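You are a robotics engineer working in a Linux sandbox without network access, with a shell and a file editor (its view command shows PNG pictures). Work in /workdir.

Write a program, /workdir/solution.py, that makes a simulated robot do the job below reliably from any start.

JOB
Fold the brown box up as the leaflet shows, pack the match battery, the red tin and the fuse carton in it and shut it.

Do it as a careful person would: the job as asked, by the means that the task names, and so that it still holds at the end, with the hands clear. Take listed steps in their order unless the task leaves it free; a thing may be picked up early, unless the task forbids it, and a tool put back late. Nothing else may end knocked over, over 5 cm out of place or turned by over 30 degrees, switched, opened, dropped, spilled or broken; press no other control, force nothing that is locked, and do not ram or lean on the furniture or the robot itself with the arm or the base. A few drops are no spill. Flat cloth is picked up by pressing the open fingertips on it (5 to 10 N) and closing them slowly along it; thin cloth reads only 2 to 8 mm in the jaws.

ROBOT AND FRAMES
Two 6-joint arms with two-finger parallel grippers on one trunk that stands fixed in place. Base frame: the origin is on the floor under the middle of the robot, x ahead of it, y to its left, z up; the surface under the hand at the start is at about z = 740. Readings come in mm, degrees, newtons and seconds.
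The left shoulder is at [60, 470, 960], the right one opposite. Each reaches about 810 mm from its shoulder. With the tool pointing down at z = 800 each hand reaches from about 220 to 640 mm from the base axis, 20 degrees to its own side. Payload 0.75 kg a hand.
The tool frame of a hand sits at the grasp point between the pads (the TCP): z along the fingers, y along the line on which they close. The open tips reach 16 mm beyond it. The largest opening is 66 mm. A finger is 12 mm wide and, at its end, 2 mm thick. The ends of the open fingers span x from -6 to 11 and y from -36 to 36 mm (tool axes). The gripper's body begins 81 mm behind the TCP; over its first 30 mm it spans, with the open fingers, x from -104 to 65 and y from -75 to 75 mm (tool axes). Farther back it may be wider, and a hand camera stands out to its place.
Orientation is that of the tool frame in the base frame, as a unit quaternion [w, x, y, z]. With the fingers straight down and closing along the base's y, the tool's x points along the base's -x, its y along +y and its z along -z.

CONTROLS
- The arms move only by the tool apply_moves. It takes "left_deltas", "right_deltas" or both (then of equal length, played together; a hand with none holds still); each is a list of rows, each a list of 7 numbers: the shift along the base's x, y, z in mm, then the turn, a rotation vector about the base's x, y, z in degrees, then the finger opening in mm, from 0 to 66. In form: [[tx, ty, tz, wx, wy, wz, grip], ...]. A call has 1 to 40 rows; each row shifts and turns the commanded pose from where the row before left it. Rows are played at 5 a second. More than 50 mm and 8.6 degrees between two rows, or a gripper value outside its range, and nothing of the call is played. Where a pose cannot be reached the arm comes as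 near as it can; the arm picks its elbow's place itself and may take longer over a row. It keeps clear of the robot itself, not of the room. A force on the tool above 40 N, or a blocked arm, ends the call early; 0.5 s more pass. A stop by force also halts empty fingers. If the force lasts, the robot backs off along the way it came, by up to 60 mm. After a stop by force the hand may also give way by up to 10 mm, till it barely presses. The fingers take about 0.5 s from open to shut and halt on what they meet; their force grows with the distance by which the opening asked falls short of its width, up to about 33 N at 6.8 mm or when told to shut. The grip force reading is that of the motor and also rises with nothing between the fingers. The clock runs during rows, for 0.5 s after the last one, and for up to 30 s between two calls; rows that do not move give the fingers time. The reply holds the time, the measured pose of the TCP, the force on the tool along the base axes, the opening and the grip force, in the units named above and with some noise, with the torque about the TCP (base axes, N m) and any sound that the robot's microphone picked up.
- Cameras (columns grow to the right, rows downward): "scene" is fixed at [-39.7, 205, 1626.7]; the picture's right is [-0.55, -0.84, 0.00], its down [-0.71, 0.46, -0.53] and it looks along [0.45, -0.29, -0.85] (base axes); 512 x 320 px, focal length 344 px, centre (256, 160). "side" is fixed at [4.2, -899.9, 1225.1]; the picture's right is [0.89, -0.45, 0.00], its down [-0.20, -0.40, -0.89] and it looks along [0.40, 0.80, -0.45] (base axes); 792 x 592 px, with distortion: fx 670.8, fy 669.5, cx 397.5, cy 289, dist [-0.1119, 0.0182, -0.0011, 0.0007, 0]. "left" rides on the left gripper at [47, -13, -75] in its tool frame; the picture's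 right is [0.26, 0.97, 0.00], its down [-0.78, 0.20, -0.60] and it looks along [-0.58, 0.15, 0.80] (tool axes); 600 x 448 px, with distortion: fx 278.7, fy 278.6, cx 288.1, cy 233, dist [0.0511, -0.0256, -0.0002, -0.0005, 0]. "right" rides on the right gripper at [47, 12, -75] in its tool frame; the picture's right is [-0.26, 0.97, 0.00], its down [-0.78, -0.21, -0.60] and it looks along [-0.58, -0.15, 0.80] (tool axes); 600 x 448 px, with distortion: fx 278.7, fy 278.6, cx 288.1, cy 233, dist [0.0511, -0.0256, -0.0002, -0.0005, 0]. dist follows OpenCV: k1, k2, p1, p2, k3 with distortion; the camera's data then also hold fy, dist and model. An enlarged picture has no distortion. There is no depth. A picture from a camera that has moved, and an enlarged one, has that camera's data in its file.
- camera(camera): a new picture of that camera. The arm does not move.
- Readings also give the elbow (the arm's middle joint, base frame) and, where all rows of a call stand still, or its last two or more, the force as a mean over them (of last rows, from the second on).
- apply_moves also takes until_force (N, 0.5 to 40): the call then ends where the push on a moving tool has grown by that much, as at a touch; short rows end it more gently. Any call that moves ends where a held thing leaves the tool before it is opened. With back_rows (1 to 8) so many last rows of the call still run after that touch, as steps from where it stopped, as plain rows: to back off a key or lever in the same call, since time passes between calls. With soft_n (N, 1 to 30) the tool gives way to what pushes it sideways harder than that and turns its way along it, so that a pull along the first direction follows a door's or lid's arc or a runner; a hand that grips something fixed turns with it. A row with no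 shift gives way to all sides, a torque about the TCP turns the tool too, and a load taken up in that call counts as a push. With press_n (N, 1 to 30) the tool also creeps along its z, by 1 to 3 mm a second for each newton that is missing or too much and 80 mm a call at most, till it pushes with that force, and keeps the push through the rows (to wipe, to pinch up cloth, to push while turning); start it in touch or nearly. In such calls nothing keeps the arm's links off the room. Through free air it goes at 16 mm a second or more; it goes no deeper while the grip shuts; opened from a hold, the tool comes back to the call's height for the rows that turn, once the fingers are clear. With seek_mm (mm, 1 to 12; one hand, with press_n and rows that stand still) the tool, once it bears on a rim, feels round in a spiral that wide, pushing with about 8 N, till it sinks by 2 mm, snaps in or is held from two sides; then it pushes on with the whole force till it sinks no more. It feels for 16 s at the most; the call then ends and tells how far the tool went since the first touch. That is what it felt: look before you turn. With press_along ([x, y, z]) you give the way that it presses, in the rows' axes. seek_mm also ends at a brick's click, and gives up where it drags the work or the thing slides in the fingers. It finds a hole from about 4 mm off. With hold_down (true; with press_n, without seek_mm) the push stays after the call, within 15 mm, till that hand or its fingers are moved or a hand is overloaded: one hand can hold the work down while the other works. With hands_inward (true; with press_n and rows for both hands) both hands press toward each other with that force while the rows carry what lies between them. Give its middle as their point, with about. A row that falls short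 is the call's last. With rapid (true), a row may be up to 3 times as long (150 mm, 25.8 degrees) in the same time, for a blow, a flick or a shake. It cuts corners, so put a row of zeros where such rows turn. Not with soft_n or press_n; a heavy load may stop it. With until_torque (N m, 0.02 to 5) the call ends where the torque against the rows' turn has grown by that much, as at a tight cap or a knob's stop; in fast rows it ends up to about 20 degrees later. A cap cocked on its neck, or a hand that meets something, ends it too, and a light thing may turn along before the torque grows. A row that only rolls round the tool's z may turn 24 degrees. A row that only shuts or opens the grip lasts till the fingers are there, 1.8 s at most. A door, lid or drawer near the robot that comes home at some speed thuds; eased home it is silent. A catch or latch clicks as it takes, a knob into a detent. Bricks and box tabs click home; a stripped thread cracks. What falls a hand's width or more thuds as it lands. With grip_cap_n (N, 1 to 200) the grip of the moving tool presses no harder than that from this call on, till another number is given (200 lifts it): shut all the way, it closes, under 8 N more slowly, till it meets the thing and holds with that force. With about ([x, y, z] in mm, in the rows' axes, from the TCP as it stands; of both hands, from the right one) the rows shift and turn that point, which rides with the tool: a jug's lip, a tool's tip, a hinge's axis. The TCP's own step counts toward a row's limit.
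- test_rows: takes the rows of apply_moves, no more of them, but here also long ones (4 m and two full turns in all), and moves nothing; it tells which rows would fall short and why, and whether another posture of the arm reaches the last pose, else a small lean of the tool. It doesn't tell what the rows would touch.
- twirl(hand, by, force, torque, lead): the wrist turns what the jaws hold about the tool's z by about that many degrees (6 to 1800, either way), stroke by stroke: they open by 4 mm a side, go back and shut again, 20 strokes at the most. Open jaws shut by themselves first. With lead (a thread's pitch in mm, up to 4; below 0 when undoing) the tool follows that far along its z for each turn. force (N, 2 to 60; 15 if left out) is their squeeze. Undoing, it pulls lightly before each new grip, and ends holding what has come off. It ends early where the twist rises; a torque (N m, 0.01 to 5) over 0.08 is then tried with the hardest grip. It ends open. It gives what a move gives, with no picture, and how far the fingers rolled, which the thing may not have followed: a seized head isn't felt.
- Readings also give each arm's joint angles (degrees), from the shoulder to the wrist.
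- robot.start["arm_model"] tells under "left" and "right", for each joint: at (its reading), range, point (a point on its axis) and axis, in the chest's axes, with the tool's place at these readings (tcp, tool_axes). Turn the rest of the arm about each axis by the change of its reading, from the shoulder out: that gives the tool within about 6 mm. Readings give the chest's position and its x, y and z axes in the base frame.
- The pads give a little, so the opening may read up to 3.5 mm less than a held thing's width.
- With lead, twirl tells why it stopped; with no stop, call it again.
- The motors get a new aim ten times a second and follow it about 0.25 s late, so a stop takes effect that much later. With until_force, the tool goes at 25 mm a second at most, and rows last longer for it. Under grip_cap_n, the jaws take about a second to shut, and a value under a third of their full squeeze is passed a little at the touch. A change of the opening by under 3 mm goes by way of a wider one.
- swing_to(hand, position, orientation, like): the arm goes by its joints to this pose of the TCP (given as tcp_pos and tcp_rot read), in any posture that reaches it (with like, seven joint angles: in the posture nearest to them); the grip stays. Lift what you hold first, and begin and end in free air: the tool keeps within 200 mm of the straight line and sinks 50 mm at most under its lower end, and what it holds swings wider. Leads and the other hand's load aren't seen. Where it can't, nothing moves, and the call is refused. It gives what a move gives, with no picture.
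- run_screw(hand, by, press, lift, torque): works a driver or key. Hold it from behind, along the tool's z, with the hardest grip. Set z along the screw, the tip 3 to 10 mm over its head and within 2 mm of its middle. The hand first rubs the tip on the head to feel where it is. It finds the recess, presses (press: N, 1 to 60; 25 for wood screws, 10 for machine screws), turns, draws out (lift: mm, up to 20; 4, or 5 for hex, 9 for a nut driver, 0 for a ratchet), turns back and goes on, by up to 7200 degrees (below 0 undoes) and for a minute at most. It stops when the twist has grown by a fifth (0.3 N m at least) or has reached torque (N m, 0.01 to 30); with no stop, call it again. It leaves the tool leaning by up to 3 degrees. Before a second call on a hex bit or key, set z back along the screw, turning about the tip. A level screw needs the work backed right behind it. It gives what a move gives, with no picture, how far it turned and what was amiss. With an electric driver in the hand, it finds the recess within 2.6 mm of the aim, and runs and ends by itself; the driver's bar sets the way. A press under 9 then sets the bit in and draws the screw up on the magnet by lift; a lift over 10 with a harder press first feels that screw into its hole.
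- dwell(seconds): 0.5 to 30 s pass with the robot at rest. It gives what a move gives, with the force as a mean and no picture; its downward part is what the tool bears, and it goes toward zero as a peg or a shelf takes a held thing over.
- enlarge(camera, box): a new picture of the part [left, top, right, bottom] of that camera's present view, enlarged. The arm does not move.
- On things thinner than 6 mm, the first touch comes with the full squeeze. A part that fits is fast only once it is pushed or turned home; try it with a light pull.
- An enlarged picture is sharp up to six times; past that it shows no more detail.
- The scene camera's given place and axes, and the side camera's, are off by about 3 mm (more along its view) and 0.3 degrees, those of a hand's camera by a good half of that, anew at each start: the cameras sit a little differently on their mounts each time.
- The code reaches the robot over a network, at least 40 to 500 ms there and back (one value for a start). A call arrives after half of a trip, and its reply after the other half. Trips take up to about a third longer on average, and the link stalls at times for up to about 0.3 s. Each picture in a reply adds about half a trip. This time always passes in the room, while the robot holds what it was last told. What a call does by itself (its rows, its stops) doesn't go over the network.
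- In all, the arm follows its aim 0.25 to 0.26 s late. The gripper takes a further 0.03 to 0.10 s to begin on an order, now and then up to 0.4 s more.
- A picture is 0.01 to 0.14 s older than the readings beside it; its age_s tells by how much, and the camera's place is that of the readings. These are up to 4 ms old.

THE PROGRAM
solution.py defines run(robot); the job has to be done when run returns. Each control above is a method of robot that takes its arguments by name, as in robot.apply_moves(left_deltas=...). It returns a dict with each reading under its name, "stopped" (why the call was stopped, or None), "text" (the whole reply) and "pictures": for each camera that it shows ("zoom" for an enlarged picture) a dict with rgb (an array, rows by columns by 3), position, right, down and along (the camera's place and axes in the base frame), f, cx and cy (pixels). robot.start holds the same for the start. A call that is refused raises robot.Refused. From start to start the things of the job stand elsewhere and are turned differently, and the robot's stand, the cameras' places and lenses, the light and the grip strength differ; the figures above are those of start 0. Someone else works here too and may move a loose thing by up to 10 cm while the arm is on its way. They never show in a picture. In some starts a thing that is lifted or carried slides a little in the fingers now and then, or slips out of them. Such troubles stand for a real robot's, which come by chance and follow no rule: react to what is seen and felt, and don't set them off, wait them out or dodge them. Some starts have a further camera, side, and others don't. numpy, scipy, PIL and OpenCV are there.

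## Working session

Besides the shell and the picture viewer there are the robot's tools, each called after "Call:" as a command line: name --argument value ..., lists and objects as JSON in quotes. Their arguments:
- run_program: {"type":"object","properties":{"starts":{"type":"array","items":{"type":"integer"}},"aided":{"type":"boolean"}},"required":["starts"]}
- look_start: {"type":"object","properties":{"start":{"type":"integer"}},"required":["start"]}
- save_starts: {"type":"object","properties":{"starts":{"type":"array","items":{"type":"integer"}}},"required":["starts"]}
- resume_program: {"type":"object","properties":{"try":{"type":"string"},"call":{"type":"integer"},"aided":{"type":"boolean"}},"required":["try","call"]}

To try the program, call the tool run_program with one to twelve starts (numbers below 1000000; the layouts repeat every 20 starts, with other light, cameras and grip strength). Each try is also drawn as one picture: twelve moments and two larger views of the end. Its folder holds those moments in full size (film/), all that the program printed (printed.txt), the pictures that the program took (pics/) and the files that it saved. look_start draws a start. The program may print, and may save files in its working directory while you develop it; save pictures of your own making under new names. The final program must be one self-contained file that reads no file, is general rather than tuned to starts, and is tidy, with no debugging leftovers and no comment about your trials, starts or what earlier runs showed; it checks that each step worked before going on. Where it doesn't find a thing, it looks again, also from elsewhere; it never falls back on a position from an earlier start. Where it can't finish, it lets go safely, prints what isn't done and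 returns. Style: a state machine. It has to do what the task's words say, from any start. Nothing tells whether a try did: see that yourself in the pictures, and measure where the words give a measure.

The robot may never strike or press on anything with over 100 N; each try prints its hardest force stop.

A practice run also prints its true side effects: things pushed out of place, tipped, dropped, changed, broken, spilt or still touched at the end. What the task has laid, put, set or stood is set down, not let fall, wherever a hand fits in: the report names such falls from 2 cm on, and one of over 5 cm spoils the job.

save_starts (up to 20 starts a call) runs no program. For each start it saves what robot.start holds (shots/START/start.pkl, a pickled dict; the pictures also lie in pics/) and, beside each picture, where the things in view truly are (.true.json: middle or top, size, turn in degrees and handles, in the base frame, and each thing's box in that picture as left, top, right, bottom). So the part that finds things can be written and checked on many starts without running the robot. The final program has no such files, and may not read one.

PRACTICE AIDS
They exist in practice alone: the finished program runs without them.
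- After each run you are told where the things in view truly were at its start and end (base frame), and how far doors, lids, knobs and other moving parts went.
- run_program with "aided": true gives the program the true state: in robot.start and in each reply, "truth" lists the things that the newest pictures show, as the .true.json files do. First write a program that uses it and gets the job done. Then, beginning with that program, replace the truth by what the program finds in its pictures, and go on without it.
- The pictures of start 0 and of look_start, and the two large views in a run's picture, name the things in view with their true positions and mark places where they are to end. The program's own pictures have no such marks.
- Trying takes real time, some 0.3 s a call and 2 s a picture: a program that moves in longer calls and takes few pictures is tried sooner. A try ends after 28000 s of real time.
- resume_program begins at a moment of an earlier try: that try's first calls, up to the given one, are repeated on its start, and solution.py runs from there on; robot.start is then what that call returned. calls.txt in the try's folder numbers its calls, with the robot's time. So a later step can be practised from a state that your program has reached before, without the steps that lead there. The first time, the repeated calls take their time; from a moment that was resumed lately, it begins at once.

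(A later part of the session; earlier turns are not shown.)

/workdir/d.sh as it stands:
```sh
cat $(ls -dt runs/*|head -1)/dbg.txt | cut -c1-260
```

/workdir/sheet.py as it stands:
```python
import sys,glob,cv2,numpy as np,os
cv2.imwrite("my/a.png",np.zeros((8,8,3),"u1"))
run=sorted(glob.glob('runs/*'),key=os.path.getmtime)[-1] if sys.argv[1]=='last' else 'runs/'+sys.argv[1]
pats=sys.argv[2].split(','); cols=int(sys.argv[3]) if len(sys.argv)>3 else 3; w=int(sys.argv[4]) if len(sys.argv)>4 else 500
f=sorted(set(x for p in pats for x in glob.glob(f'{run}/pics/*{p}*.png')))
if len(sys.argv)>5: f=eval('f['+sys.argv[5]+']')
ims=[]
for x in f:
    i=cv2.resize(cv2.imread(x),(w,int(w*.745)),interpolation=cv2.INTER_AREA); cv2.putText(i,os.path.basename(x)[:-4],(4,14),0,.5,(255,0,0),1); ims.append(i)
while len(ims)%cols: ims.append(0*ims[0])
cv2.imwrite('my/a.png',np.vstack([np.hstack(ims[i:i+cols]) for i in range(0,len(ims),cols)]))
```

```bash
cd /workdir; sh d.sh; python3 sheet.py last zoom 1 600 -1:
```

```text
5 180.6 pinned [  1.5 176.9   8.7] F [ 1.4 -2.1 15.9] g 66.1 0.2 ns:86 nfe:-9 nbe:-9 fs:84 ffe:-4 fbe:-4 | 397 -154 0
8 186.7 stroke [-116.6  -43.5   45. ] F [ 4.8  5.  -2.7] g 0.2 26.0 ns:91 nfe:-8 fs:84 ffe:-4 fbe:-4 | 421 -148 5
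9 189.5 stroked [-103.8 -111.4   94.6] F [-0.2  0.7 -4.5] g 0.2 25.6 ns:86 nfe:-8 nbe:2 fs:84 ffe:-4 fbe:-4 | 422 -148 5
13 196.9 stroke [-111.3   51.5   48.1] F [ 5.5  5.9 -3.5] g 0.2 25.8 ns:96 nfe:2 nbe:1 fs:84 ffe:-4 fbe:-4 | 424 -148 6
14 199.7 stroked [-86.8 119.3  86. ] F [-0.5  0.3 -3.8] g 0.2 26.0 ns:86 nfe:1 front:-1 fs:84 ffe:-4 fbe:-4 | 423 -148 6
20 209.1 stroke [85.2 43.  39.9] F [-3.8 -4.7  3.8] g 0.2 26.0 ns:86 nfe:1 fs:129 ffe:-3 fbe:-4 | 398 -156 0
21 211.9 stroked [ 61.9 113.2  75.5] F [ 1.   0.7 -4.9] g 0.2 26.2 ns:86 nfe:1 front:-1 fs:86 ffe:-2 fbe:-4 | 398 -156 0
26 220.1 stroke [ 94.8 -46.6  50.5] F [-6.7 -5.5  2.4] g 0.2 25.4 ns:85 nfe:1 fs:109 ffe:-2 | 393 -157 -1
27 222.9 stroked [  84.1 -104.6   90.6] F [-0.2  0.5 -4.8] g 0.2 26.2 ns:85 nfe:1 fs:84 ffe:-3 fbe:2 | 388 -158 -2
30 226.5 stroke [121.  -22.8  43.6] F [10.1  5.7 -4.3] g 0.2 25.9 ns:85 nfe:1 fs:84 ffe:-3 fbe:2 | 388 -158 -2
31 228.3 stroked [155.2 -19.6  90.5] F [ 0.4  0.8 -4.1] g 0.2 25.9 ns:85 nfe:1 fs:84 ffe:-3 fbe:2 | 388 -158 -2
34 233.1 stroke [-101.6  -27.9   48.3] F [-4.2 -3.9  1.6] g 0.2 25.4 ns:105 nfe:1 fs:84 ffe:-3 fbe:2 | 388 -158 -2
35 234.9 stroked [-131.7  -29.5   92.5] F [ 0.1 -0.4 -6. ] g 0.2 25.4 ns:86 nfe:1 fs:84 ffe:-3 fbe:2 | 388 -158 -2
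43 249.3 pinched in [-1.2  0.7 12.2] out [ 2.8 12.2] phi 0 F [2. 3. 3.] g 2.0 33.2 near side 89.5  389 -157 -2
46 254.4 left in [-14.    2.6  67.5] out [23.3 68.2] phi 1 F [-0.  0. -3.] g 35.7 0.2 near side 85.8  337 -37 6
```

View /workdir/my/a.png

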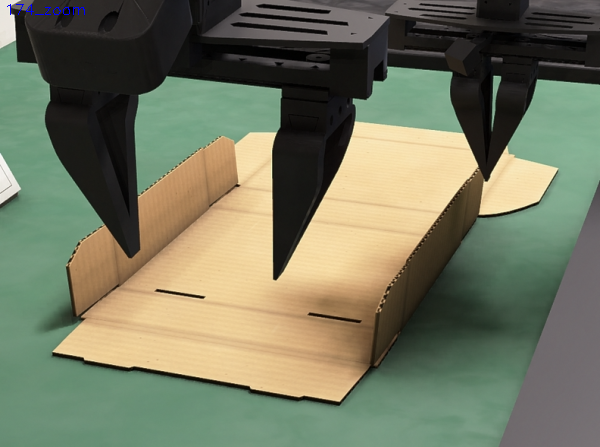

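```bash
cd /workdir; ls; ls src runs | head -100; wc -l src/*; cat mk.sh d.sh
```

```text
__pycache__
d.sh
dbg.txt
dev
mk.sh
my
pics
runs
sheet.py
shots
solution.py
src
start0
runs:
002_start0
003_start0
004_start15
004_start18
004_start9
005_start15
006_start15
007_start15
008_start15
009_start15
010_start15
011_start15
012_start15
013_start15
014_start15
015_start15
016_start15
017_start15
018_start15
019_start15
020_start15
021_start15
022_start15
023_start15
024_start15
025_start15
026_start15
027_start15
028_start15
029_start15
030_start15
031_start15
032_start15
033_start15
034_start15
035_start15
036_start15
037_start15
038_start15
039_start15
040_start15
041_start15
042_start15
043_start15
044_start15
045_start15
046_start15
047_start15

src:
a_geom.py
b_blank.py
c_arm.py
e_fold.py
t1.py
t2.py
t3.py
t4.py
z_dev.py
   82 src/a_geom.py
   94 src/b_blank.py
  282 src/c_arm.py
  307 src/e_fold.py
    7 src/t1.py
    7 src/t2.py
    7 src/t3.py
   12 src/t4.py
   54 src/z_dev.py
  852 total
cd /workdir/src; cat a_*.py b_*.py c_*.py $(ls d_*.py 2>/dev/null) e_*.py $(ls f_*.py g_*.py 2>/dev/null) z_dev.py $1.py > ../solution.py; cd ..; python3 -m py_compile solution.py
cat $(ls -dt runs/*|head -1)/dbg.txt | cut -c1-260
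```

```bash
cd /workdir; cat src/a_geom.py src/b_blank.py src/c_arm.py
```

```text
"""Fold the brown box, pack the battery, the tin and the carton in it, and shut it.

Lengths are in mm, angles in degrees and forces in N, in the base frame unless told otherwise.
"""
import re
from dataclasses import dataclass, field

import cv2
import numpy as np
from scipy import ndimage
from scipy.optimize import least_squares
from scipy.spatial.transform import Rotation

X, Y, Z = np.eye(3)


class Trouble(Exception):
    """A step that cannot be finished."""


# ---------------------------------------------------------------- geometry

def vec(*values):
    return np.array(values, float)


def norm(v):
    return float(np.linalg.norm(v))


def unit(v):
    return np.asarray(v, float) / norm(v)


def cos(angle):
    return np.cos(np.radians(angle))


def sin(angle):
    return np.sin(np.radians(angle))


def atan2(y, x):
    return np.degrees(np.arctan2(y, x))


def wrap(angle, period=360):
    return (angle + period / 2) % period - period / 2


def turn_by(rotation_vector):
    return cv2.Rodrigues(np.radians(np.asarray(rotation_vector, float)))[0]


def turn_vector(matrix):
    return Rotation.from_matrix(matrix).as_rotvec(degrees=True)


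def about_z(angle):
    c, s = cos(angle), sin(angle)
    return np.array([[c, -s, 0], [s, c, 0], [0, 0, 1]])


def about_y(angle):
    c, s = cos(angle), sin(angle)
    return np.array([[c, 0, s], [0, 1, 0], [-s, 0, c]])


def level(azimuth):
    return vec(cos(azimuth), sin(azimuth), 0)


def upright(x_axis):
    """The tool pointing straight down, with its x along x_axis."""
    x = unit(np.asarray(x_axis, float) * [1, 1, 0])
    return np.column_stack([x, np.cross(-Z, x), -Z])


def leaning(turn, toward, angle):
    """The tool at `turn`, tipped so that its fingers point by `angle` toward a level direction."""
    return turn_by(angle * np.cross(unit(toward), Z)) @ turn


# ---------------------------------------------------------------- the blank
# Box frame: u across the box, v toward its front wall, w up from the table.

CARD = 3.0


def mirrored(outline):
    return [(-u, v) for u, v in outline[::-1]]


def symmetric(half):
    return half + mirrored(half)


@dataclass
class Panel:
    parent: str
    pivot: tuple      # a point of its crease on the flat blank
    outward: tuple    # the way that it extends from the crease
    outline: list

    @property
    def length(self):
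        """From the pivot straight out to the edge."""
        points = np.array(self.outline) - self.pivot
        out, aside = points @ self.outward, points @ (-self.outward[1], self.outward[0])
        return max(np.interp(0, *zip(*sorted([(aside[i - 1], out[i - 1]), (aside[i], out[i])])))
                   for i in range(len(out)) if aside[i - 1] * aside[i] < 0)


SIDE = [(101.5, -83), (152, -83), (152, 83), (101.5, 83)]
FRONT_EAR = [(104.5, 83), (150, 83), (150, 124), (140.3, 143.5), (104.5, 143.5)]
BACK_EAR = [(104.5, -83), (104.5, -141), (140.3, -141), (150, -121.5), (150, -83)]
WING = [(97, -295), (139.3, -277.5), (139.3, -190.5), (131, -174), (124, -162), (114, -151),
        (104, -144.5), (97, -143.5)]
PANELS = {
    "base": Panel(None, (0, 0), (0, 1), symmetric([(101.5, -86.5), (101.5, 86.5)])),
    "far side": Panel("base", (101.5, 0), (1, 0), SIDE),
    "near side": Panel("base", (-101.5, 0), (-1, 0), mirrored(SIDE)),
    "far front ear": Panel("far side", (127, 83), (0, 1), FRONT_EAR),
    "near front ear": Panel("near side", (-127, 83), (0, 1), mirrored(FRONT_EAR)),
    "far back ear": Panel("far side", (127, -83), (0, -1), BACK_EAR),
    "near back ear": Panel("near side", (-127, -83), (0, -1), mirrored(BACK_EAR)),
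    "front": Panel("base", (0, 86.5), (0, 1), symmetric([(102.5, 86.5), (102.5, 137.5)])),
    "top": Panel("front", (0, 137.5), (0, 1), symmetric([(98.5, 137.5), (98.5, 144.4)])),
    "inner": Panel("top", (0, 144.4), (0, 1), symmetric(
        [(98.5, 144.4), (95.7, 194), (73.5, 194), (71.5, 197.3), (41, 197.3), (39, 194)])),
    "back": Panel("base", (0, -86.5), (0, -1), symmetric([(101.5, -137.6), (101.5, -86.5)])),
    "lid": Panel("back", (0, -137.6), (0, -1), symmetric([(97, -301), (97, -137.6)])),
    "far wing": Panel("lid", (97, -232), (1, 0), WING),
    "near wing": Panel("lid", (-97, -232), (-1, 0), mirrored(WING)),
    "flap": Panel("lid", (0, -301), (0, -1), symmetric([(80, -344), (91.5, -301)])),
}


@dataclass
class Box:
    centre: np.ndarray    # the middle of the base's underside
    yaw: float
    angle: dict = field(default_factory=lambda: dict.fromkeys(PANELS, 0.0))

    def way(self, u, v, w=0):
        return about_z(self.yaw) @ vec(u, v, w)

    def at(self, u, v, w=0):
        return self.centre + self.way(u, v, w)

    def local(self, point):
        return (point - self.centre) @ about_z(self.yaw)

    def moved(self, centre, yaw):
        return Box(vec(*centre[:2], self.centre[2]), yaw, dict(self.angle))

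    def frames(self):
        """For each panel the turn and shift that take the flat blank's points to their places."""
        frames = {"base": (about_z(self.yaw), self.centre)}
        for name, panel in PANELS.items():
            if panel.parent:
                turn, shift = frames[panel.parent]
                pivot = vec(*panel.pivot, CARD / 2)
                fold = turn_by(self.angle[name] * vec(panel.outward[1], -panel.outward[0], 0))
                frames[name] = turn @ fold, shift + turn @ (pivot - fold @ pivot)
        return frames

    def on(self, name, u, v, w=CARD / 2):
        turn, shift = self.frames()[name]
        return shift + turn @ vec(u, v, w)

    def corners(self):
        """The corners of every panel."""
        return {name: shift + np.array([(u, v, CARD / 2) for u, v in PANELS[name].outline]) @ turn.T
                for name, (turn, shift) in self.frames().items()}


# ---------------------------------------------------------------- arms

JOINTS = [0, 1, 3, 4, 5, 6]                               # the readings that belong to real joints
JOINT_RANGE = vec([-175, 175], [-104, 69], [2, 178], [-175, 175], [-105, 124], [-172, 172])
JOINT_SLACK = vec(.15, .65, .42, .2, .3, .22)             # how far friction lets a joint trail
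JOINT_STIFFNESS = vec(90, 330, 300, 35, 150, 10)          # N m per radian
UPPER_ARM, FOREARM, WRIST = vec(59.55, 0, 300), 300.0, 200.0
TIP = vec(2.5, 0, 16)                                     # between the fingertips, in tool axes
OPEN = 66.0
FULL_GRIP = 200
CLEAR_HEIGHT = 825.0                                      # fingertips pass over the open box here


@dataclass
class Goal:
    """The tool's point `tool` at `point`; what is left out stays as it is.

    The tool then pushes with `force` at its point `bearing` and twists with `torque` (N m).
    """
    point: np.ndarray = None
    turn: np.ndarray = None
    grip: float = None
    force: np.ndarray = (0, 0, 0)
    torque: np.ndarray = (0, 0, 0)
    tool: np.ndarray = tuple(TIP)
    bearing: np.ndarray = None
    rows: int = 1


class Arm:
    """Kinematics and elasticity of one arm."""

    def __init__(self, name, model, chest):
        self.name = name
        self.sign = 1 if name == "right" else -1
        self.shoulder = chest + vec(*model["point"][0][:2], 0)

    def chain(self, q):
        """The tool's place and turn, and a point and the axis of each joint."""
        s = self.sign
        waist = about_z(s * q[0])
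        elbow = self.shoulder + waist @ about_y(q[1]) @ UPPER_ARM
        forearm = waist @ about_y(q[1] + q[2])
        wrist = elbow + FOREARM * forearm[:, 2]
        rolled = forearm @ about_z(s * q[3])
        turn = rolled @ about_y(q[4]) @ about_z(s * q[5])
        points = np.array([self.shoulder, self.shoulder, elbow, wrist, wrist, wrist])
        axes = np.array([s * Z, waist[:, 1], waist[:, 1], s * forearm[:, 2], rolled[:, 1],
                         s * turn[:, 2]])
        return wrist + WRIST * turn[:, 2], turn, points, axes

    def forward(self, q):
        return self.chain(q)[:2]

    def inverse(self, place, turn):
        """The joint angles for a pose of the TCP, or None where it is too far."""
        d = place - WRIST * turn[:, 2] - self.shoulder
        upper, crook = norm(UPPER_ARM), atan2(UPPER_ARM[0], UPPER_ARM[2])
        c = (d @ d - upper ** 2 - FOREARM ** 2) / (2 * upper * FOREARM)
        if abs(c) > 1:
            return None
        bend, waist = np.degrees(np.arccos(c)), atan2(d[1], d[0])
        lift = (atan2(norm(d[:2]), d[2]) - crook
                - atan2(FOREARM * sin(bend), upper + FOREARM * cos(bend)))
        m = (about_z(waist) @ about_y(lift + bend + crook)).T @ turn
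        return vec(self.sign * waist, lift, bend + crook, self.sign * atan2(m[1, 2], m[0, 2]),
                   atan2(norm(m[:2, 2]), m[2, 2]), self.sign * atan2(m[2, 1], -m[2, 0]))

    def give(self, q, point, force, torque):
        """By how much the joints' aims must lead to push and twist like this at a point."""
        _, _, points, axes = self.chain(q)
        moments = np.cross((point - points) / 1000, force) + torque
        return np.degrees((axes * moments).sum(1) / JOINT_STIFFNESS)


class Hand(Arm):
    """Moves one arm, allowing for its joints' offsets, softness and friction."""

    def __init__(self, link, name):
        start = link.robot.start
        super().__init__(name, start["arm_model"][name], vec(*start["chest position"]).round(-1))
        self.link = link
        self.offsets = np.zeros(6)        # true joint angles less their readings
        self.grip = min(OPEN, self.gap)
        self.run = np.zeros(6)            # each joint's last travel in one direction
        self.aim = self.strain = self.lead = self.command = None
        self.reckon(self.load())

    def reading(self, what):
        return self.link.reply[f"{self.name}_{what}"]

    @property
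    def gap(self):
        return self.reading("finger_gap")

    @property
    def squeeze(self):
        return self.reading("gripper_force")

    @property
    def force(self):
        return vec(*self.reading("force"))

    @property
    def read_pose(self):
        w, x, y, z = self.reading("tcp_rot")
        return vec(*self.reading("tcp_pos")), Rotation.from_quat([x, y, z, w]).as_matrix()

    @property
    def joints(self):
        read = vec(*self.reading("joint angles"))[JOINTS]
        finer = self.inverse(*self.read_pose)
        return finer if finer is not None and abs(finer - read).max() < 1.5 else read

    @property
    def pose(self):
        return self.forward(self.joints + self.offsets)

    def at(self, tool=TIP):
        place, turn = self.pose
        return place + turn @ tool

    def load(self):
        """How far the joints' aims lead them, going by the force reading."""
        q = self.joints
        return self.give(q, self.forward(q)[0], -self.force, -vec(*self.reading("torque")))

    def reckon(self, lead, strain=0):
        """Take the arm to be where it reads, its aim leading by friction and strain."""
        self.aim, self.lead, self.strain = self.joints, lead + np.zeros(6), strain + np.zeros(6)
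        self.command = self.aim + self.lead + self.strain

    def reaches(self, point, turn, margin=3, tool=TIP):
        q = self.inverse(point - turn @ tool, turn)
        if q is None:
            return False
        q = q - self.offsets
        return bool(np.all((q > JOINT_RANGE[:, 0] + margin) & (q < JOINT_RANGE[:, 1] - margin)))

    def leaned_to_reach(self, points, turn, tool=TIP):
        """The turn, tipped away from the shoulder by as much as it takes to reach all points."""
        away = (np.mean(points, 0) - self.shoulder) * [1, 1, 0]
        for angle in range(0, 45, 3):
            tipped = leaning(turn, away, angle)
            if all(self.reaches(point, tipped, 6, tool) for point in points):
                return tipped
        raise Trouble(f"the {self.name} hand cannot reach {np.round(points[0])}")

    def steps(self, goal, step, swing):
        """True joint angles on the way to a goal; wide turns go by the joints, within their ranges."""
        q0 = self.aim + self.offsets
        place, turn0 = self.forward(q0)
        point0 = place + turn0 @ goal.tool
        point1 = point0 if goal.point is None else goal.point
        turn1 = turn0 if goal.turn is None else goal.turn
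        q1 = self.inverse(point1 - turn1 @ goal.tool, turn1)
        if q1 is None:
            raise Trouble(f"the {self.name} hand cannot reach {np.round(point1)}")
        change = turn_vector(turn1 @ turn0.T)
        wide = abs(q1[5] - q0[5]) > 100
        angle = max(norm(change), abs(q1[5] - q0[5]) if wide else 0)
        count = int(max(goal.rows, np.ceil(norm(point1 - point0) / step), np.ceil(angle / swing)))
        for part in np.arange(1, count + 1) / count:
            between = q0 + (q1 - q0) * part
            turn = self.forward(between)[1] if wide else turn_by(change * part) @ turn0
            q = self.inverse(point0 + (point1 - point0) * part - turn @ goal.tool, turn)
            yield part, between if q is None else q

    def rows(self, goals, step, swing, friction):
        """The rows for some goals, and for each row the goal that it serves."""
        rows, owners = [], []
        place, turn = self.forward(self.command)
        self.run = np.zeros(6)
        for number, goal in enumerate(goals):
            self.grip = self.grip if goal.grip is None else float(np.clip(goal.grip, 0, OPEN))
            bearing = goal.tool if goal.bearing is None else goal.bearing
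            strain0, lead0 = self.strain, self.lead
            for part, q in list(self.steps(goal, step, swing)):
                tcp, axes = self.forward(q)
                wanted = self.give(q, tcp + axes @ bearing, vec(*goal.force), vec(*goal.torque))
                strain, aim = strain0 + (wanted - strain0) * part, q - self.offsets
                change = aim + strain - self.aim - self.strain
                self.run = np.where(self.run * change < 0, change, self.run + change)
                if friction:
                    self.lead = np.clip(self.lead + 8 * change,
                                        np.minimum(-JOINT_SLACK, .7 * self.lead),
                                        np.maximum(JOINT_SLACK, .7 * self.lead))
                else:
                    self.lead = lead0 * (1 - part)
                self.aim, self.strain, self.command = aim, strain, aim + strain + self.lead
                next_place, next_turn = self.forward(self.command)
                shift, change = next_place - place, turn_vector(next_turn @ turn.T)
                count = int(max(1, np.ceil(norm(shift) / 49), np.ceil(norm(change) / 8.5)))
                rows += [[*(shift / count).tolist(), *(change / count).tolist(), self.grip]] * count
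                owners += [number] * count
                place, turn = next_place, next_turn
        return rows, owners

    def push(self, *goals, step=30, swing=6, friction=False, persist=False, **options):
        """Go on from the last goal, in touch with something. Tells whether all rows ran.

        With `persist`, a panel that slides out of the fingers does not end the move.
        """
        for _ in range(4):
            rows, owners = self.rows(goals, step, swing, friction)
            played = self.link.play(self, rows, **options)
            if played == len(rows):
                return True
            self.reckon(self.load())
            if not (persist and self.link.lost_hold):
                break
            goals = goals[owners[played]:]
        return False

    def bear(self, *goals, **options):
        """Like push, but from where the tool is and with the force that it feels now."""
        self.reckon(0, self.load())
        return self.push(*goals, **options)

    def move(self, *goals, **options):
        """Move through free air."""
        done = self.push(*goals, friction=True, **options)
        if done:
            trailing = np.clip(self.command - self.joints, -JOINT_SLACK, JOINT_SLACK)
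            self.reckon(np.where(abs(self.run) > 3 * JOINT_SLACK, JOINT_SLACK * np.sign(self.run),
                                 trailing))
        return done

    def settle(self, point, turn, tool=TIP, within=1.5):
        """Move through free air, and correct until the tool is there."""
        for _ in range(4):
            self.move(Goal(point, turn, tool=tool))
            if norm(self.at(tool) - point) < within:
                break

    def easiest(self, point, turn):
        """Of a turn and the same one with the fingers swapped, that with the wrist less wound up."""
        def winding(choice):
            q = self.inverse(point - choice @ TIP, choice)
            return np.inf if q is None else abs(q[5])
        return min(turn, turn @ about_z(180), key=winding)

    def rise(self, height):
        point = self.at()
        if point[2] < height:
            self.reckon(self.load())
            self.move(Goal(vec(*point[:2], height)))

    def travel(self, point, turn, grip=None, tool=TIP):
        """Go up, across and down to a point."""
        here = self.at(tool)
        height = max(CLEAR_HEIGHT, point[2])
        goals = [Goal(vec(*here[:2], height), tool=tool)] if here[2] < height - 15 else []
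        goals += [Goal(vec(*point[:2], height), turn, grip, tool=tool), Goal(point, tool=tool)]
        self.move(*goals, step=40, swing=8, grip_cap_n=FULL_GRIP)

    def stay(self, seconds):
        self.link.reply = self.link.robot.dwell(seconds=seconds)


class Link:
    """The robot and its newest readings."""

    def __init__(self, robot):
        self.robot = robot
        self.reply = robot.start
        self.left, self.right = Hand(self, "left"), Hand(self, "right")

    @property
    def lost_hold(self):
        return "left the tool" in self.reply["text"]

    def play(self, hand, rows, **options):
        """Tells how many rows were done."""
        for first in range(0, len(rows), 40):
            self.reply = self.robot.apply_moves(
                **{f"{hand.name}_deltas": rows[first:first + 40]}, **options)
            if self.reply["stopped"] or "out of reach" in self.reply["text"]:
                row = re.search(r"row (\d+)", self.reply["text"])
                return min(len(rows), first + int(row[1])) - 1 if row else first
        return len(rows)
```

```bash
cd /workdir; cat src/e_fold.py src/z_dev.py; cat src/t4*
```

```text
# ---------------------------------------------------------------- folding

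LYING = 12.0      # below this angle only friction can lift a panel's edge


class Crease:
    """One hand at a panel whose parent lies flat on the table.

    The inner fingertip stands in the crease and holds the parent down, while the hand rolls
    about it and the outer finger takes the panel's edge along. The card springs back after
    each roll, but less far, so that the next bite is deeper.
    """

    def __init__(self, hand, box, name, along=0.0):
        panel = PANELS[name]
        self.hand, self.length = hand, panel.length
        self.out = box.way(*panel.outward)
        self.axis = np.cross(Z, self.out)
        self.line = box.at(*panel.pivot, CARD) + along * self.axis
        self.straight = hand.easiest(self.line + self.out * self.length / 2, upright(self.axis))
        self.side = np.sign(self.straight[:, 1] @ self.out)
        self.table = box.centre[2]

    def turn(self, roll):
        return turn_by(-roll * self.axis) @ self.straight

    def inner(self, gap):
        return TIP - self.side * (gap / 2 + 2) * Y

    def outer(self, gap):
        return TIP + self.side * gap / 2 * Y

    @property
    def anchor(self):
        return self.hand.at(self.inner(self.hand.gap))

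    def roll(self, angle, press, drag=0, twist=0, grip=None, swing=2, **options):
        goal = Goal(self.anchor, self.turn(angle), grip, -press * Z - drag * self.out,
                    -twist * self.axis, self.inner(self.hand.gap))
        done = self.hand.bear(goal, swing=swing, **options)
        self.note("roll")  #D
        return done

    def spread(self, gap, press, **options):
        """Open or close the fingers while the inner tip stays where it stands."""
        count = int(np.ceil(abs(gap - self.hand.gap) / 9))
        gaps = np.linspace(self.hand.gap, gap, count + 1)[1:]
        done = self.hand.bear(*[Goal(self.anchor, None, g, -press * Z, tool=self.inner(g))
                                for g in gaps], **options)
        self.note("spread")  #D
        return done

    def land(self, rest):
        """Stand the inner tip on the parent, with the outer one over the table beyond the edge."""
        hand, reach = self.hand, self.length * cos(rest)
        gap = min(OPEN, reach + 22)
        flat, inner, outer = -atan2(CARD, gap), self.inner(gap), self.outer(gap)
        spot = self.line - (gap + 4 - reach) / 2 * self.out
        turn = self.turn(flat - 2.5 if rest < LYING else flat + 2.5)
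        hand.travel(spot + (14 + self.length * sin(rest)) * Z, turn, gap, inner)
        hand.settle(spot + 9 * Z, turn, inner)
        if rest < LYING:
            hand.push(Goal(spot + 2 * Z, tool=inner), Goal(force=-14 * Z, tool=outer, rows=2))
            self.table = hand.at(outer)[2]
            self.note("table")  #D
        hand.push(Goal(spot, self.turn(flat + 2.5), tool=inner, rows=2),
                  Goal(force=-14 * Z, tool=inner, rows=2))
        hand.bear(Goal(self.anchor, self.turn(flat + 2.5), force=-14 * Z, tool=inner, rows=2))
        self.note("landed")  #D

    def holds_edge(self, gap):
        return self.hand.gap > gap - 10 and self.hand.squeeze > 5

    def break_in(self, top=50):
        """The first roll, from the flat, where friction alone holds the edge."""
        hand, gap = self.hand, self.length - 2.5
        drop = self.anchor[2] - self.table - .3
        flat = -atan2(CARD - .3, gap) - atan2(drop - CARD + .3, hand.gap)
        hand.push(Goal(None, self.turn(-atan2(drop, hand.gap)), None, -14 * Z,
                       tool=self.inner(hand.gap)),
                  Goal(None, self.turn(flat), gap, -14 * Z, bearing=self.inner(gap), rows=2))
        self.note("bite")  #D
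        self.roll(flat, 26, drag=3)
        self.roll(flat + 2, 26, drag=4, twist=.1, grip=0, grip_cap_n=15)
        self.roll(flat + 9.5, 26, drag=7, twist=.3, swing=1.5)
        if self.holds_edge(gap):
            self.roll(22, 26, drag=7, twist=.4, swing=1.6, grip_cap_n=22)
        if self.holds_edge(gap):
            self.roll(top, 22, drag=5, twist=.3, swing=3)
        return self.holds_edge(gap)

    def let_back(self, rest):
        """Let the panel spring back, and stand astride it again."""
        self.spread(self.length + 7, 14, grip_cap_n=FULL_GRIP)
        self.roll(-1, 14, swing=5)

    def stand_up(self, rest):
        """From astride a panel that stands off the table to a deep pinch on it."""
        hand = self.hand
        for _ in range(3):
            steep = rest > 33
            self.spread(0 if steep else self.length * cos(rest) - 5, 10 if steep else 18,
                        grip_cap_n=26 if steep else 20)
            if steep:
                hand.push(Goal(force=-10 * Z, rows=2))
                self.note("pinch")  #D
            if hand.gap < 12:
                return hand.gap > .8
            gap = hand.gap
            self.roll(49, 18, drag=3, twist=.3, grip=0, swing=3.5, grip_cap_n=18)
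            if not self.holds_edge(gap - 10):
                return False
            rest = .6 * (rest + 50 - 12)
            self.let_back(rest)
        return False

    def overbend(self, roll, seconds):
        """With a deep pinch, bend the panel past the upright and bring it back."""
        hand, height = self.hand, 6
        foot = hand.at()
        hand.push(Goal(foot, grip=12), grip_cap_n=FULL_GRIP)
        hand.push(Goal(foot + height * Z, self.turn(0)), Goal(grip=0, rows=2), friction=True)
        self.note("deep")  #D
        foot = hand.at() - height * Z

        def bent(angle, **load):
            return Goal(foot + height * (cos(angle) * Z - sin(angle) * self.out), self.turn(angle),
                        **load)

        hand.push(*[bent(roll * part, force=-3 * Z, torque=-.3 * self.axis)
                    for part in (.25, .5, .75, 1)], swing=4, friction=True)
        hand.stay(seconds)
        self.note("over")  #D
        hand.push(*[bent(roll * part) for part in (.66, .33, 0)], friction=True)
        self.note("back")  #D

    def squash(self, angle):
        """From astride the upright panel, stand the inner tip well inside and press the panel over."""
        hand, inset, wide = self.hand, self.length + 2, self.inner(OPEN)
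        foot = vec(*hand.at()[:2], self.line[2])
        spot = foot - inset * self.out
        hand.bear(Goal(foot + 7 * Z, self.turn(0), rows=2), Goal(grip=OPEN, rows=3),
                  grip_cap_n=FULL_GRIP)
        hand.move(Goal(spot + 6 * Z, self.turn(2), tool=wide, rows=2))
        hand.push(Goal(spot, tool=wide), Goal(force=-18 * Z, tool=wide, rows=2))
        self.note("wide")  #D
        anchor = self.anchor
        hinge = anchor + (inset - 2) * self.out - CARD / 2 * Z

        def on_panel(a):
            radius = inset * sin(min(a - 85, 44))
            return (hinge + radius * (cos(a) * self.out + sin(a) * Z)
                    + CARD / 2 * (sin(a) * self.out - cos(a) * Z))

        def anchored(a):
            span = on_panel(a) - anchor
            gap = norm(span) - 2
            return Goal(anchor, self.turn(max(2, atan2(span[2], span @ self.out))), gap, -18 * Z,
                        tool=self.inner(gap))

        hand.bear(Goal(anchor, None, 58, -18 * Z, tool=self.inner(58)),
                  *[anchored(a) for a in (95, 110, 120, 130)], swing=4, persist=True)
        self.note("130")  #D
        hinge = hinge + hand.at(self.outer(hand.gap)) - on_panel(130)
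        for a, gap in ((137, 28), (144, 21), (150, 15), (155, 15), (160, 15), (165, 12)):
            if a > angle: break
            hand.push(Goal(on_panel(a), self.turn(40), gap, -18 * Z, tool=self.outer(gap), rows=2), persist=True)
            self.note("squashed %d" % a)  #D
        zoom(hand.link, self.line)  #D
        hand.push(Goal(on_panel(135), self.turn(42), 30, -8 * Z, tool=self.outer(30), rows=3),
                  *[anchored(a) for a in (115, 95)],
                  Goal(anchor, self.turn(2), OPEN, -8 * Z, tool=wide, rows=2), persist=True)
        self.note("back")  #D

    def pinch(self):
        """From astride the upright panel to a pinch on it."""
        hand = self.hand
        hand.reckon(hand.load())
        hand.move(Goal(self.line + 10 * Z, self.turn(0), 30), Goal(grip=0, rows=2))
        self.note("pinched")  #D

    def leave(self, gap=36):
        hand = self.hand
        hand.bear(Goal(hand.at() + 2 * Z, rows=2), Goal(grip=max(gap, hand.gap), rows=2),
                  grip_cap_n=FULL_GRIP)
        hand.rise(self.line[2] + 75)
        self.note("left")  #D


KNUCKLE = TIP - 20 * Z       # where shut fingers meet the top edge of a wall


def ear_path(box, name):
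    """Places for the shut fingers that swing an ear in, well past the square."""
    across, along = np.sign(PANELS[name].pivot)
    corner = box.at(101.5 * across, 83 * along, 48)
    out, ahead = box.way(across, 0), box.way(0, along)
    return [corner + (42 * cos(a) + 12 * sin(a)) * ahead + (12 * cos(a) - 42 * sin(a) + give) * out
            for a, give in ((-32, 0), (0, 0), (30, 0), (60, 0), (90, 0), (115, 2), (140, 5), (165, 8))]


def stroke(hand, path, x_axis):
    """Draw the shut fingers along a path and a part of the way back."""
    turn = hand.leaned_to_reach(path, upright(x_axis), KNUCKLE)
    hand.travel(path[0] + 32 * Z, turn, 0, KNUCKLE)
    hand.settle(path[0], turn, KNUCKLE, within=3)
    hand.move(*[Goal(point, tool=KNUCKLE) for point in path[1:]], step=12)
    note("stroke", hand, KNUCKLE)  #D
    back = path[-2:(len(path) - 1) // 2 - 1:-1] if len(path) > 2 else path[:1]
    hand.move(*[Goal(point, tool=KNUCKLE) for point in back],
              Goal(back[-1] + 45 * Z, tool=KNUCKLE), step=16)
    note("stroked", hand, KNUCKLE)  #D


def slide_blank(hand, box, spot, shift):
    """Press on a spot of the flat blank and draw it along the table."""
    turn = hand.easiest(spot, upright(-X))
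    hand.travel(spot + 12 * Z, turn, OPEN)
    hand.settle(spot + 7 * Z, turn, within=3)
    hand.push(Goal(spot), Goal(force=-18 * Z, rows=2))
    target = hand.at() + shift
    for _ in range(2 + int(norm(shift) / 80)):
        rest = (target - hand.at()) * [1, 1, 0]
        if norm(rest) < 6:
            break
        force = -18 * Z + 7 * unit(rest)
        hand.bear(Goal(hand.at(), turn, force=force, rows=2),
                  Goal(hand.at() + unit(rest) * min(80, norm(rest)), force=force), step=10)
    hand.bear(Goal(hand.at(), turn, force=-12 * Z, rows=2))
    hand.bear(Goal(hand.at() + 3 * Z))
    hand.rise(spot[2] + 70)


def carry_box(hand, box, centre, yaw):
    """With the hand holding one of its walls, slide the box to a new place."""
    place, turn = hand.pose
    change, moved = about_z(yaw - box.yaw), box.moved(centre, yaw)
    point, turn = moved.centre + change @ (place - box.centre), change @ turn
    hand.reckon(hand.load())
    hand.move(Goal(point, turn, tool=(0, 0, 0)), step=16, swing=3)
    return moved



def pinch_wall(hand, box, name, along=0.0, height=10):
    """Take hold of a wall that stands, which also sets it upright."""
    crease = Crease(hand, box, name, along)
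    lean = crease.length * cos(box.angle[name]) / 2 * crease.out
    hand.travel(crease.line + lean + 62 * Z, crease.turn(0), 50)
    hand.settle(crease.line + lean + 58 * Z, crease.turn(0), within=4)
    hand.move(Goal(crease.line + lean + height * Z), Goal(crease.line + height * Z, grip=20),
              Goal(grip=0, rows=2), step=20)
    crease.note("pinched")  #D
    return crease


def pin(hand, spot, toward, lean, gap):
    """Press the card onto the table with both fingertips."""
    turn = leaning(upright(toward), toward, lean)
    hand.travel(spot + 70 * Z, turn, gap)
    hand.settle(spot + 9 * Z, turn, within=3)
    hand.push(Goal(spot + 2 * Z), Goal(force=-20 * Z, rows=2))
    note("pinned", hand)  #D


def roll_front(hand, box):
    """Push the front wall up by its inner wall, roll that over the ears and pinch it home."""
    out = box.way(0, 1)
    straight = hand.easiest(box.at(0, 86, 20), upright(box.way(1, 0)))
    side = np.sign(straight[:, 1] @ out)

    def bent(front, top, inner):
        state = box.moved(box.centre, box.yaw)
        state.angle.update(front=front, top=top, inner=inner)
        return state

    def pushing(angles, lean, gap, press=0):
        return Goal(bent(*angles).on("inner", 0, 184, 0), leaning(straight, -out, lean), gap,
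                    -press * Z, tool=TIP - side * gap / 2 * Y)

    def astride(angles, height, press):
        span = bent(*angles).on("front", 0, 86.5 + height, 0) - bent(*angles).on("inner", 0, 184, 0)
        return pushing(angles, atan2(-span[2], span @ out), norm(span), press)

    first = pushing((0, 0, box.angle["inner"]), 42, 0)
    first.point = first.point + 22 * out
    hand.travel(first.point, first.turn, 0, first.tool)
    hand.settle(first.point, first.turn, first.tool, within=3)
    note("behind", hand, first.tool)  #D
    hand.move(pushing((0, 0, 52), 42, 0), pushing((15, 5, 62), 42, 0),
              *[pushing((15 + 5 * k, 9, 70 + 1.4 * k), 42 - 2.2 * k, 4.8 * k) for k in range(1, 11)],
              step=5, swing=3)
    def tip(): return box.local(hand.at(TIP - side * hand.gap / 2 * Y))
    def show(): note("roll", hand, TIP - side * hand.gap / 2 * Y)
    show()
    for k in range(9):
        w = tip()[2]
        hand.bear(Goal(box.at(0, 69, w - 5), leaning(straight, -out, 20), 48, -17 * Z, tool=TIP - side * 24 * Y, rows=3))
        show()
        if k % 3 == 2: zoom(hand.link, box.at(0, 70, 40))
        if tip()[2] < 38: break
    for v, gap, lean in ((68, 39, 14), (68, 30, 9), (70, 22, 5), (73, 16, 2), (76, 11, 0), (78, 5, 0)):
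        w = max(18, tip()[2] - 4)
        hand.bear(Goal(box.at(0, v, w), leaning(straight, -out, lean), gap, -10 * Z, tool=TIP - side * gap / 2 * Y, rows=3))
        show(); zoom(hand.link, box.at(0, 70, 40))
    hand.push(Goal(grip=0, rows=3)); show()

import pickle
np.set_printoptions(precision=1, suppress=True, linewidth=220)
ALLOFFS={15:dict(right=[-0.1,0.26,0.07,0.8,-0.28,-4.22],left=[-0.98,-0.03,-0.54,1.35,2.42,2.3]),18:dict(right=[2.33,-0.4,1.36,-3.08,-4.39,1.56],left=[0.64,0.54,-0.61,-2.61,0.58,-1.19])}
TRUE={'left side':'far side','right side':'near side','left front ear':'far front ear','right front ear':'near front ear','left back ear':'far back ear','right back ear':'near back ear','front wall':'front','wall top':'top','inner wall':'inner','back wall':'back','lid':'lid','left lid wing':'far wing','right lid wing':'near wing','lid flap':'flap'}
OUT=open('dbg.txt','w'); DEV={'n':0,'ang':{},'z0':738.1}
def say(*a): print(*a,file=OUT,flush=True)
class Spy:
    def __init__(s,robot): s.r=robot; s.start=robot.start; s.Refused=robot.Refused; s.take(robot.start)
    def take(s,r):
        DEV['reply']=r
        for t in r.get('truth',[]):
            if t['name'][10:] in TRUE: DEV['ang'][TRUE[t['name'][10:]]]=t['now']
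            else: DEV[t['name']]=t
    def __getattr__(s,k):
        def f(**kw):
            r=getattr(s.r,k)(**kw); DEV['n']+=1; s.take(r)
            extra=[l for l in r['text'].split('\n') if not l.startswith(('left_','right_','chest','clock','left joints','right joints','stops so far','force stops'))]
            if extra and k=='apply_moves': say('   >>',' | '.join(extra)[:240])
            return r
        return f
def true_box():
    t=DEV['brown box']; b=Box(vec(*t['centre'][:2],DEV['z0']),t['yaw']%360-180); b.angle.update(DEV['ang']); return b
def short(n): return ''.join(w[0] for w in n.split()) if ' ' in n else n
def state():
    if 'brown box' not in DEV: return ''
    t=DEV['brown box']; return ' '.join(f'{short(k)}:{v:.0f}' for k,v in DEV['ang'].items() if abs(v)>.8)+f" | {t['centre'][0]:.0f} {t['centre'][1]:.0f} {t['yaw']%360-180:.0f}"+(f" tilt {t['tilt']}" if t['tilt'] else '')
def note(tag,hand=None,tool=TIP):
    if hand is None or 'brown box' not in DEV: say(DEV['n'],DEV['reply'].get('clock'),tag,state()); return
    b=true_box(); say(DEV['n'],hand.link.reply['clock'],tag,b.local(hand.at(tool)),'F',hand.force@about_z(b.yaw),'g',hand.gap,hand.squeeze,state())
def crease_note(s,tag):
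    if 'brown box' not in DEV: say(DEV['n'],tag,s.hand.gap,s.hand.squeeze); return
    h=s.hand; b=true_box(); g=h.gap; M=np.array([s.out,s.axis,Z]); z=h.pose[1][:,2]; H=b.at(*PANELS[s.name].pivot,CARD)
    say(DEV['n'],h.link.reply['clock'],tag,'in',M@(h.at(s.inner(g))-H),'out',(M@(h.at(s.outer(g))-H))[::2],'phi %.0f'%atan2(z@s.out,-z[2]),'F',(M@h.force).round(),'g',g,h.squeeze,s.name,DEV['ang'].get(s.name),state().split('|')[1])
Crease.note=crease_note
_init=Crease.__init__
def _named(s,hand,box,name,*a,**k): s.name=name; _init(s,hand,box,name,*a,**k)
Crease.__init__=_named
def setup(robot,start):
    link=Link(Spy(robot)); DEV['pics']=pickle.load(open(f'/workdir/shots/{start}/start.pkl','rb'))['pictures']
    for h in(link.left,link.right): h.offsets=vec(*ALLOFFS[start][h.name])
    return link
def zoom(link,P,cam='side',w=110):
    p=DEV['pics'][cam]; d=P-p['position']; x=p['f']*(d@p['right'])/(d@p['along'])+p['cx']; y=p['f']*(d@p['down'])/(d@p['along'])+p['cy']
    link.robot.enlarge(camera=cam,box=[int(x-w),int(y-w*.75),int(x+w),int(y+w*.75)])
def raise_panel(hand,name,along=0,top=50):
    for k in range(3):
        box=true_box(); rest=box.angle[name]; c=Crease(hand,box,name,along); c.land(rest)
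        if rest<12:
            if not c.break_in(top): c.leave(); hand.link.robot.camera(camera='scene'); continue
            rest=25; c.let_back(rest)
        if c.stand_up(rest): return c
        c.leave()
    raise Trouble(name)
def run(robot):
    link=setup(robot,15); L,R=link.left,link.right
    look=lambda: link.robot.camera(camera='scene')
    look(); b=true_box(); R.travel(vec(330,-280,850),upright(Y))
    pin(L,b.at(0,176,3),b.way(0,-1),35,OPEN)
    for n in('near back ear','near front ear','far front ear','far back ear'):
        stroke(R,ear_path(b,n),b.way(0,1))
    for sg in(1,-1): stroke(R,[b.at(sg*145,-30,48),b.at(sg*111,-30,48)],b.way(0,1))
    L.bear(Goal(L.at()+4*Z,rows=2)); L.rise(830); L.travel(vec(300,250,900),upright(-Y))
    zoom(link,true_box().at(0,0,30),w=140)
    look(); c=pinch_wall(R,true_box(),'near side'); carry_box(R,true_box(),(330,-30),8); c.leave()
    R.travel(vec(330,-300,900),upright(Y))
```

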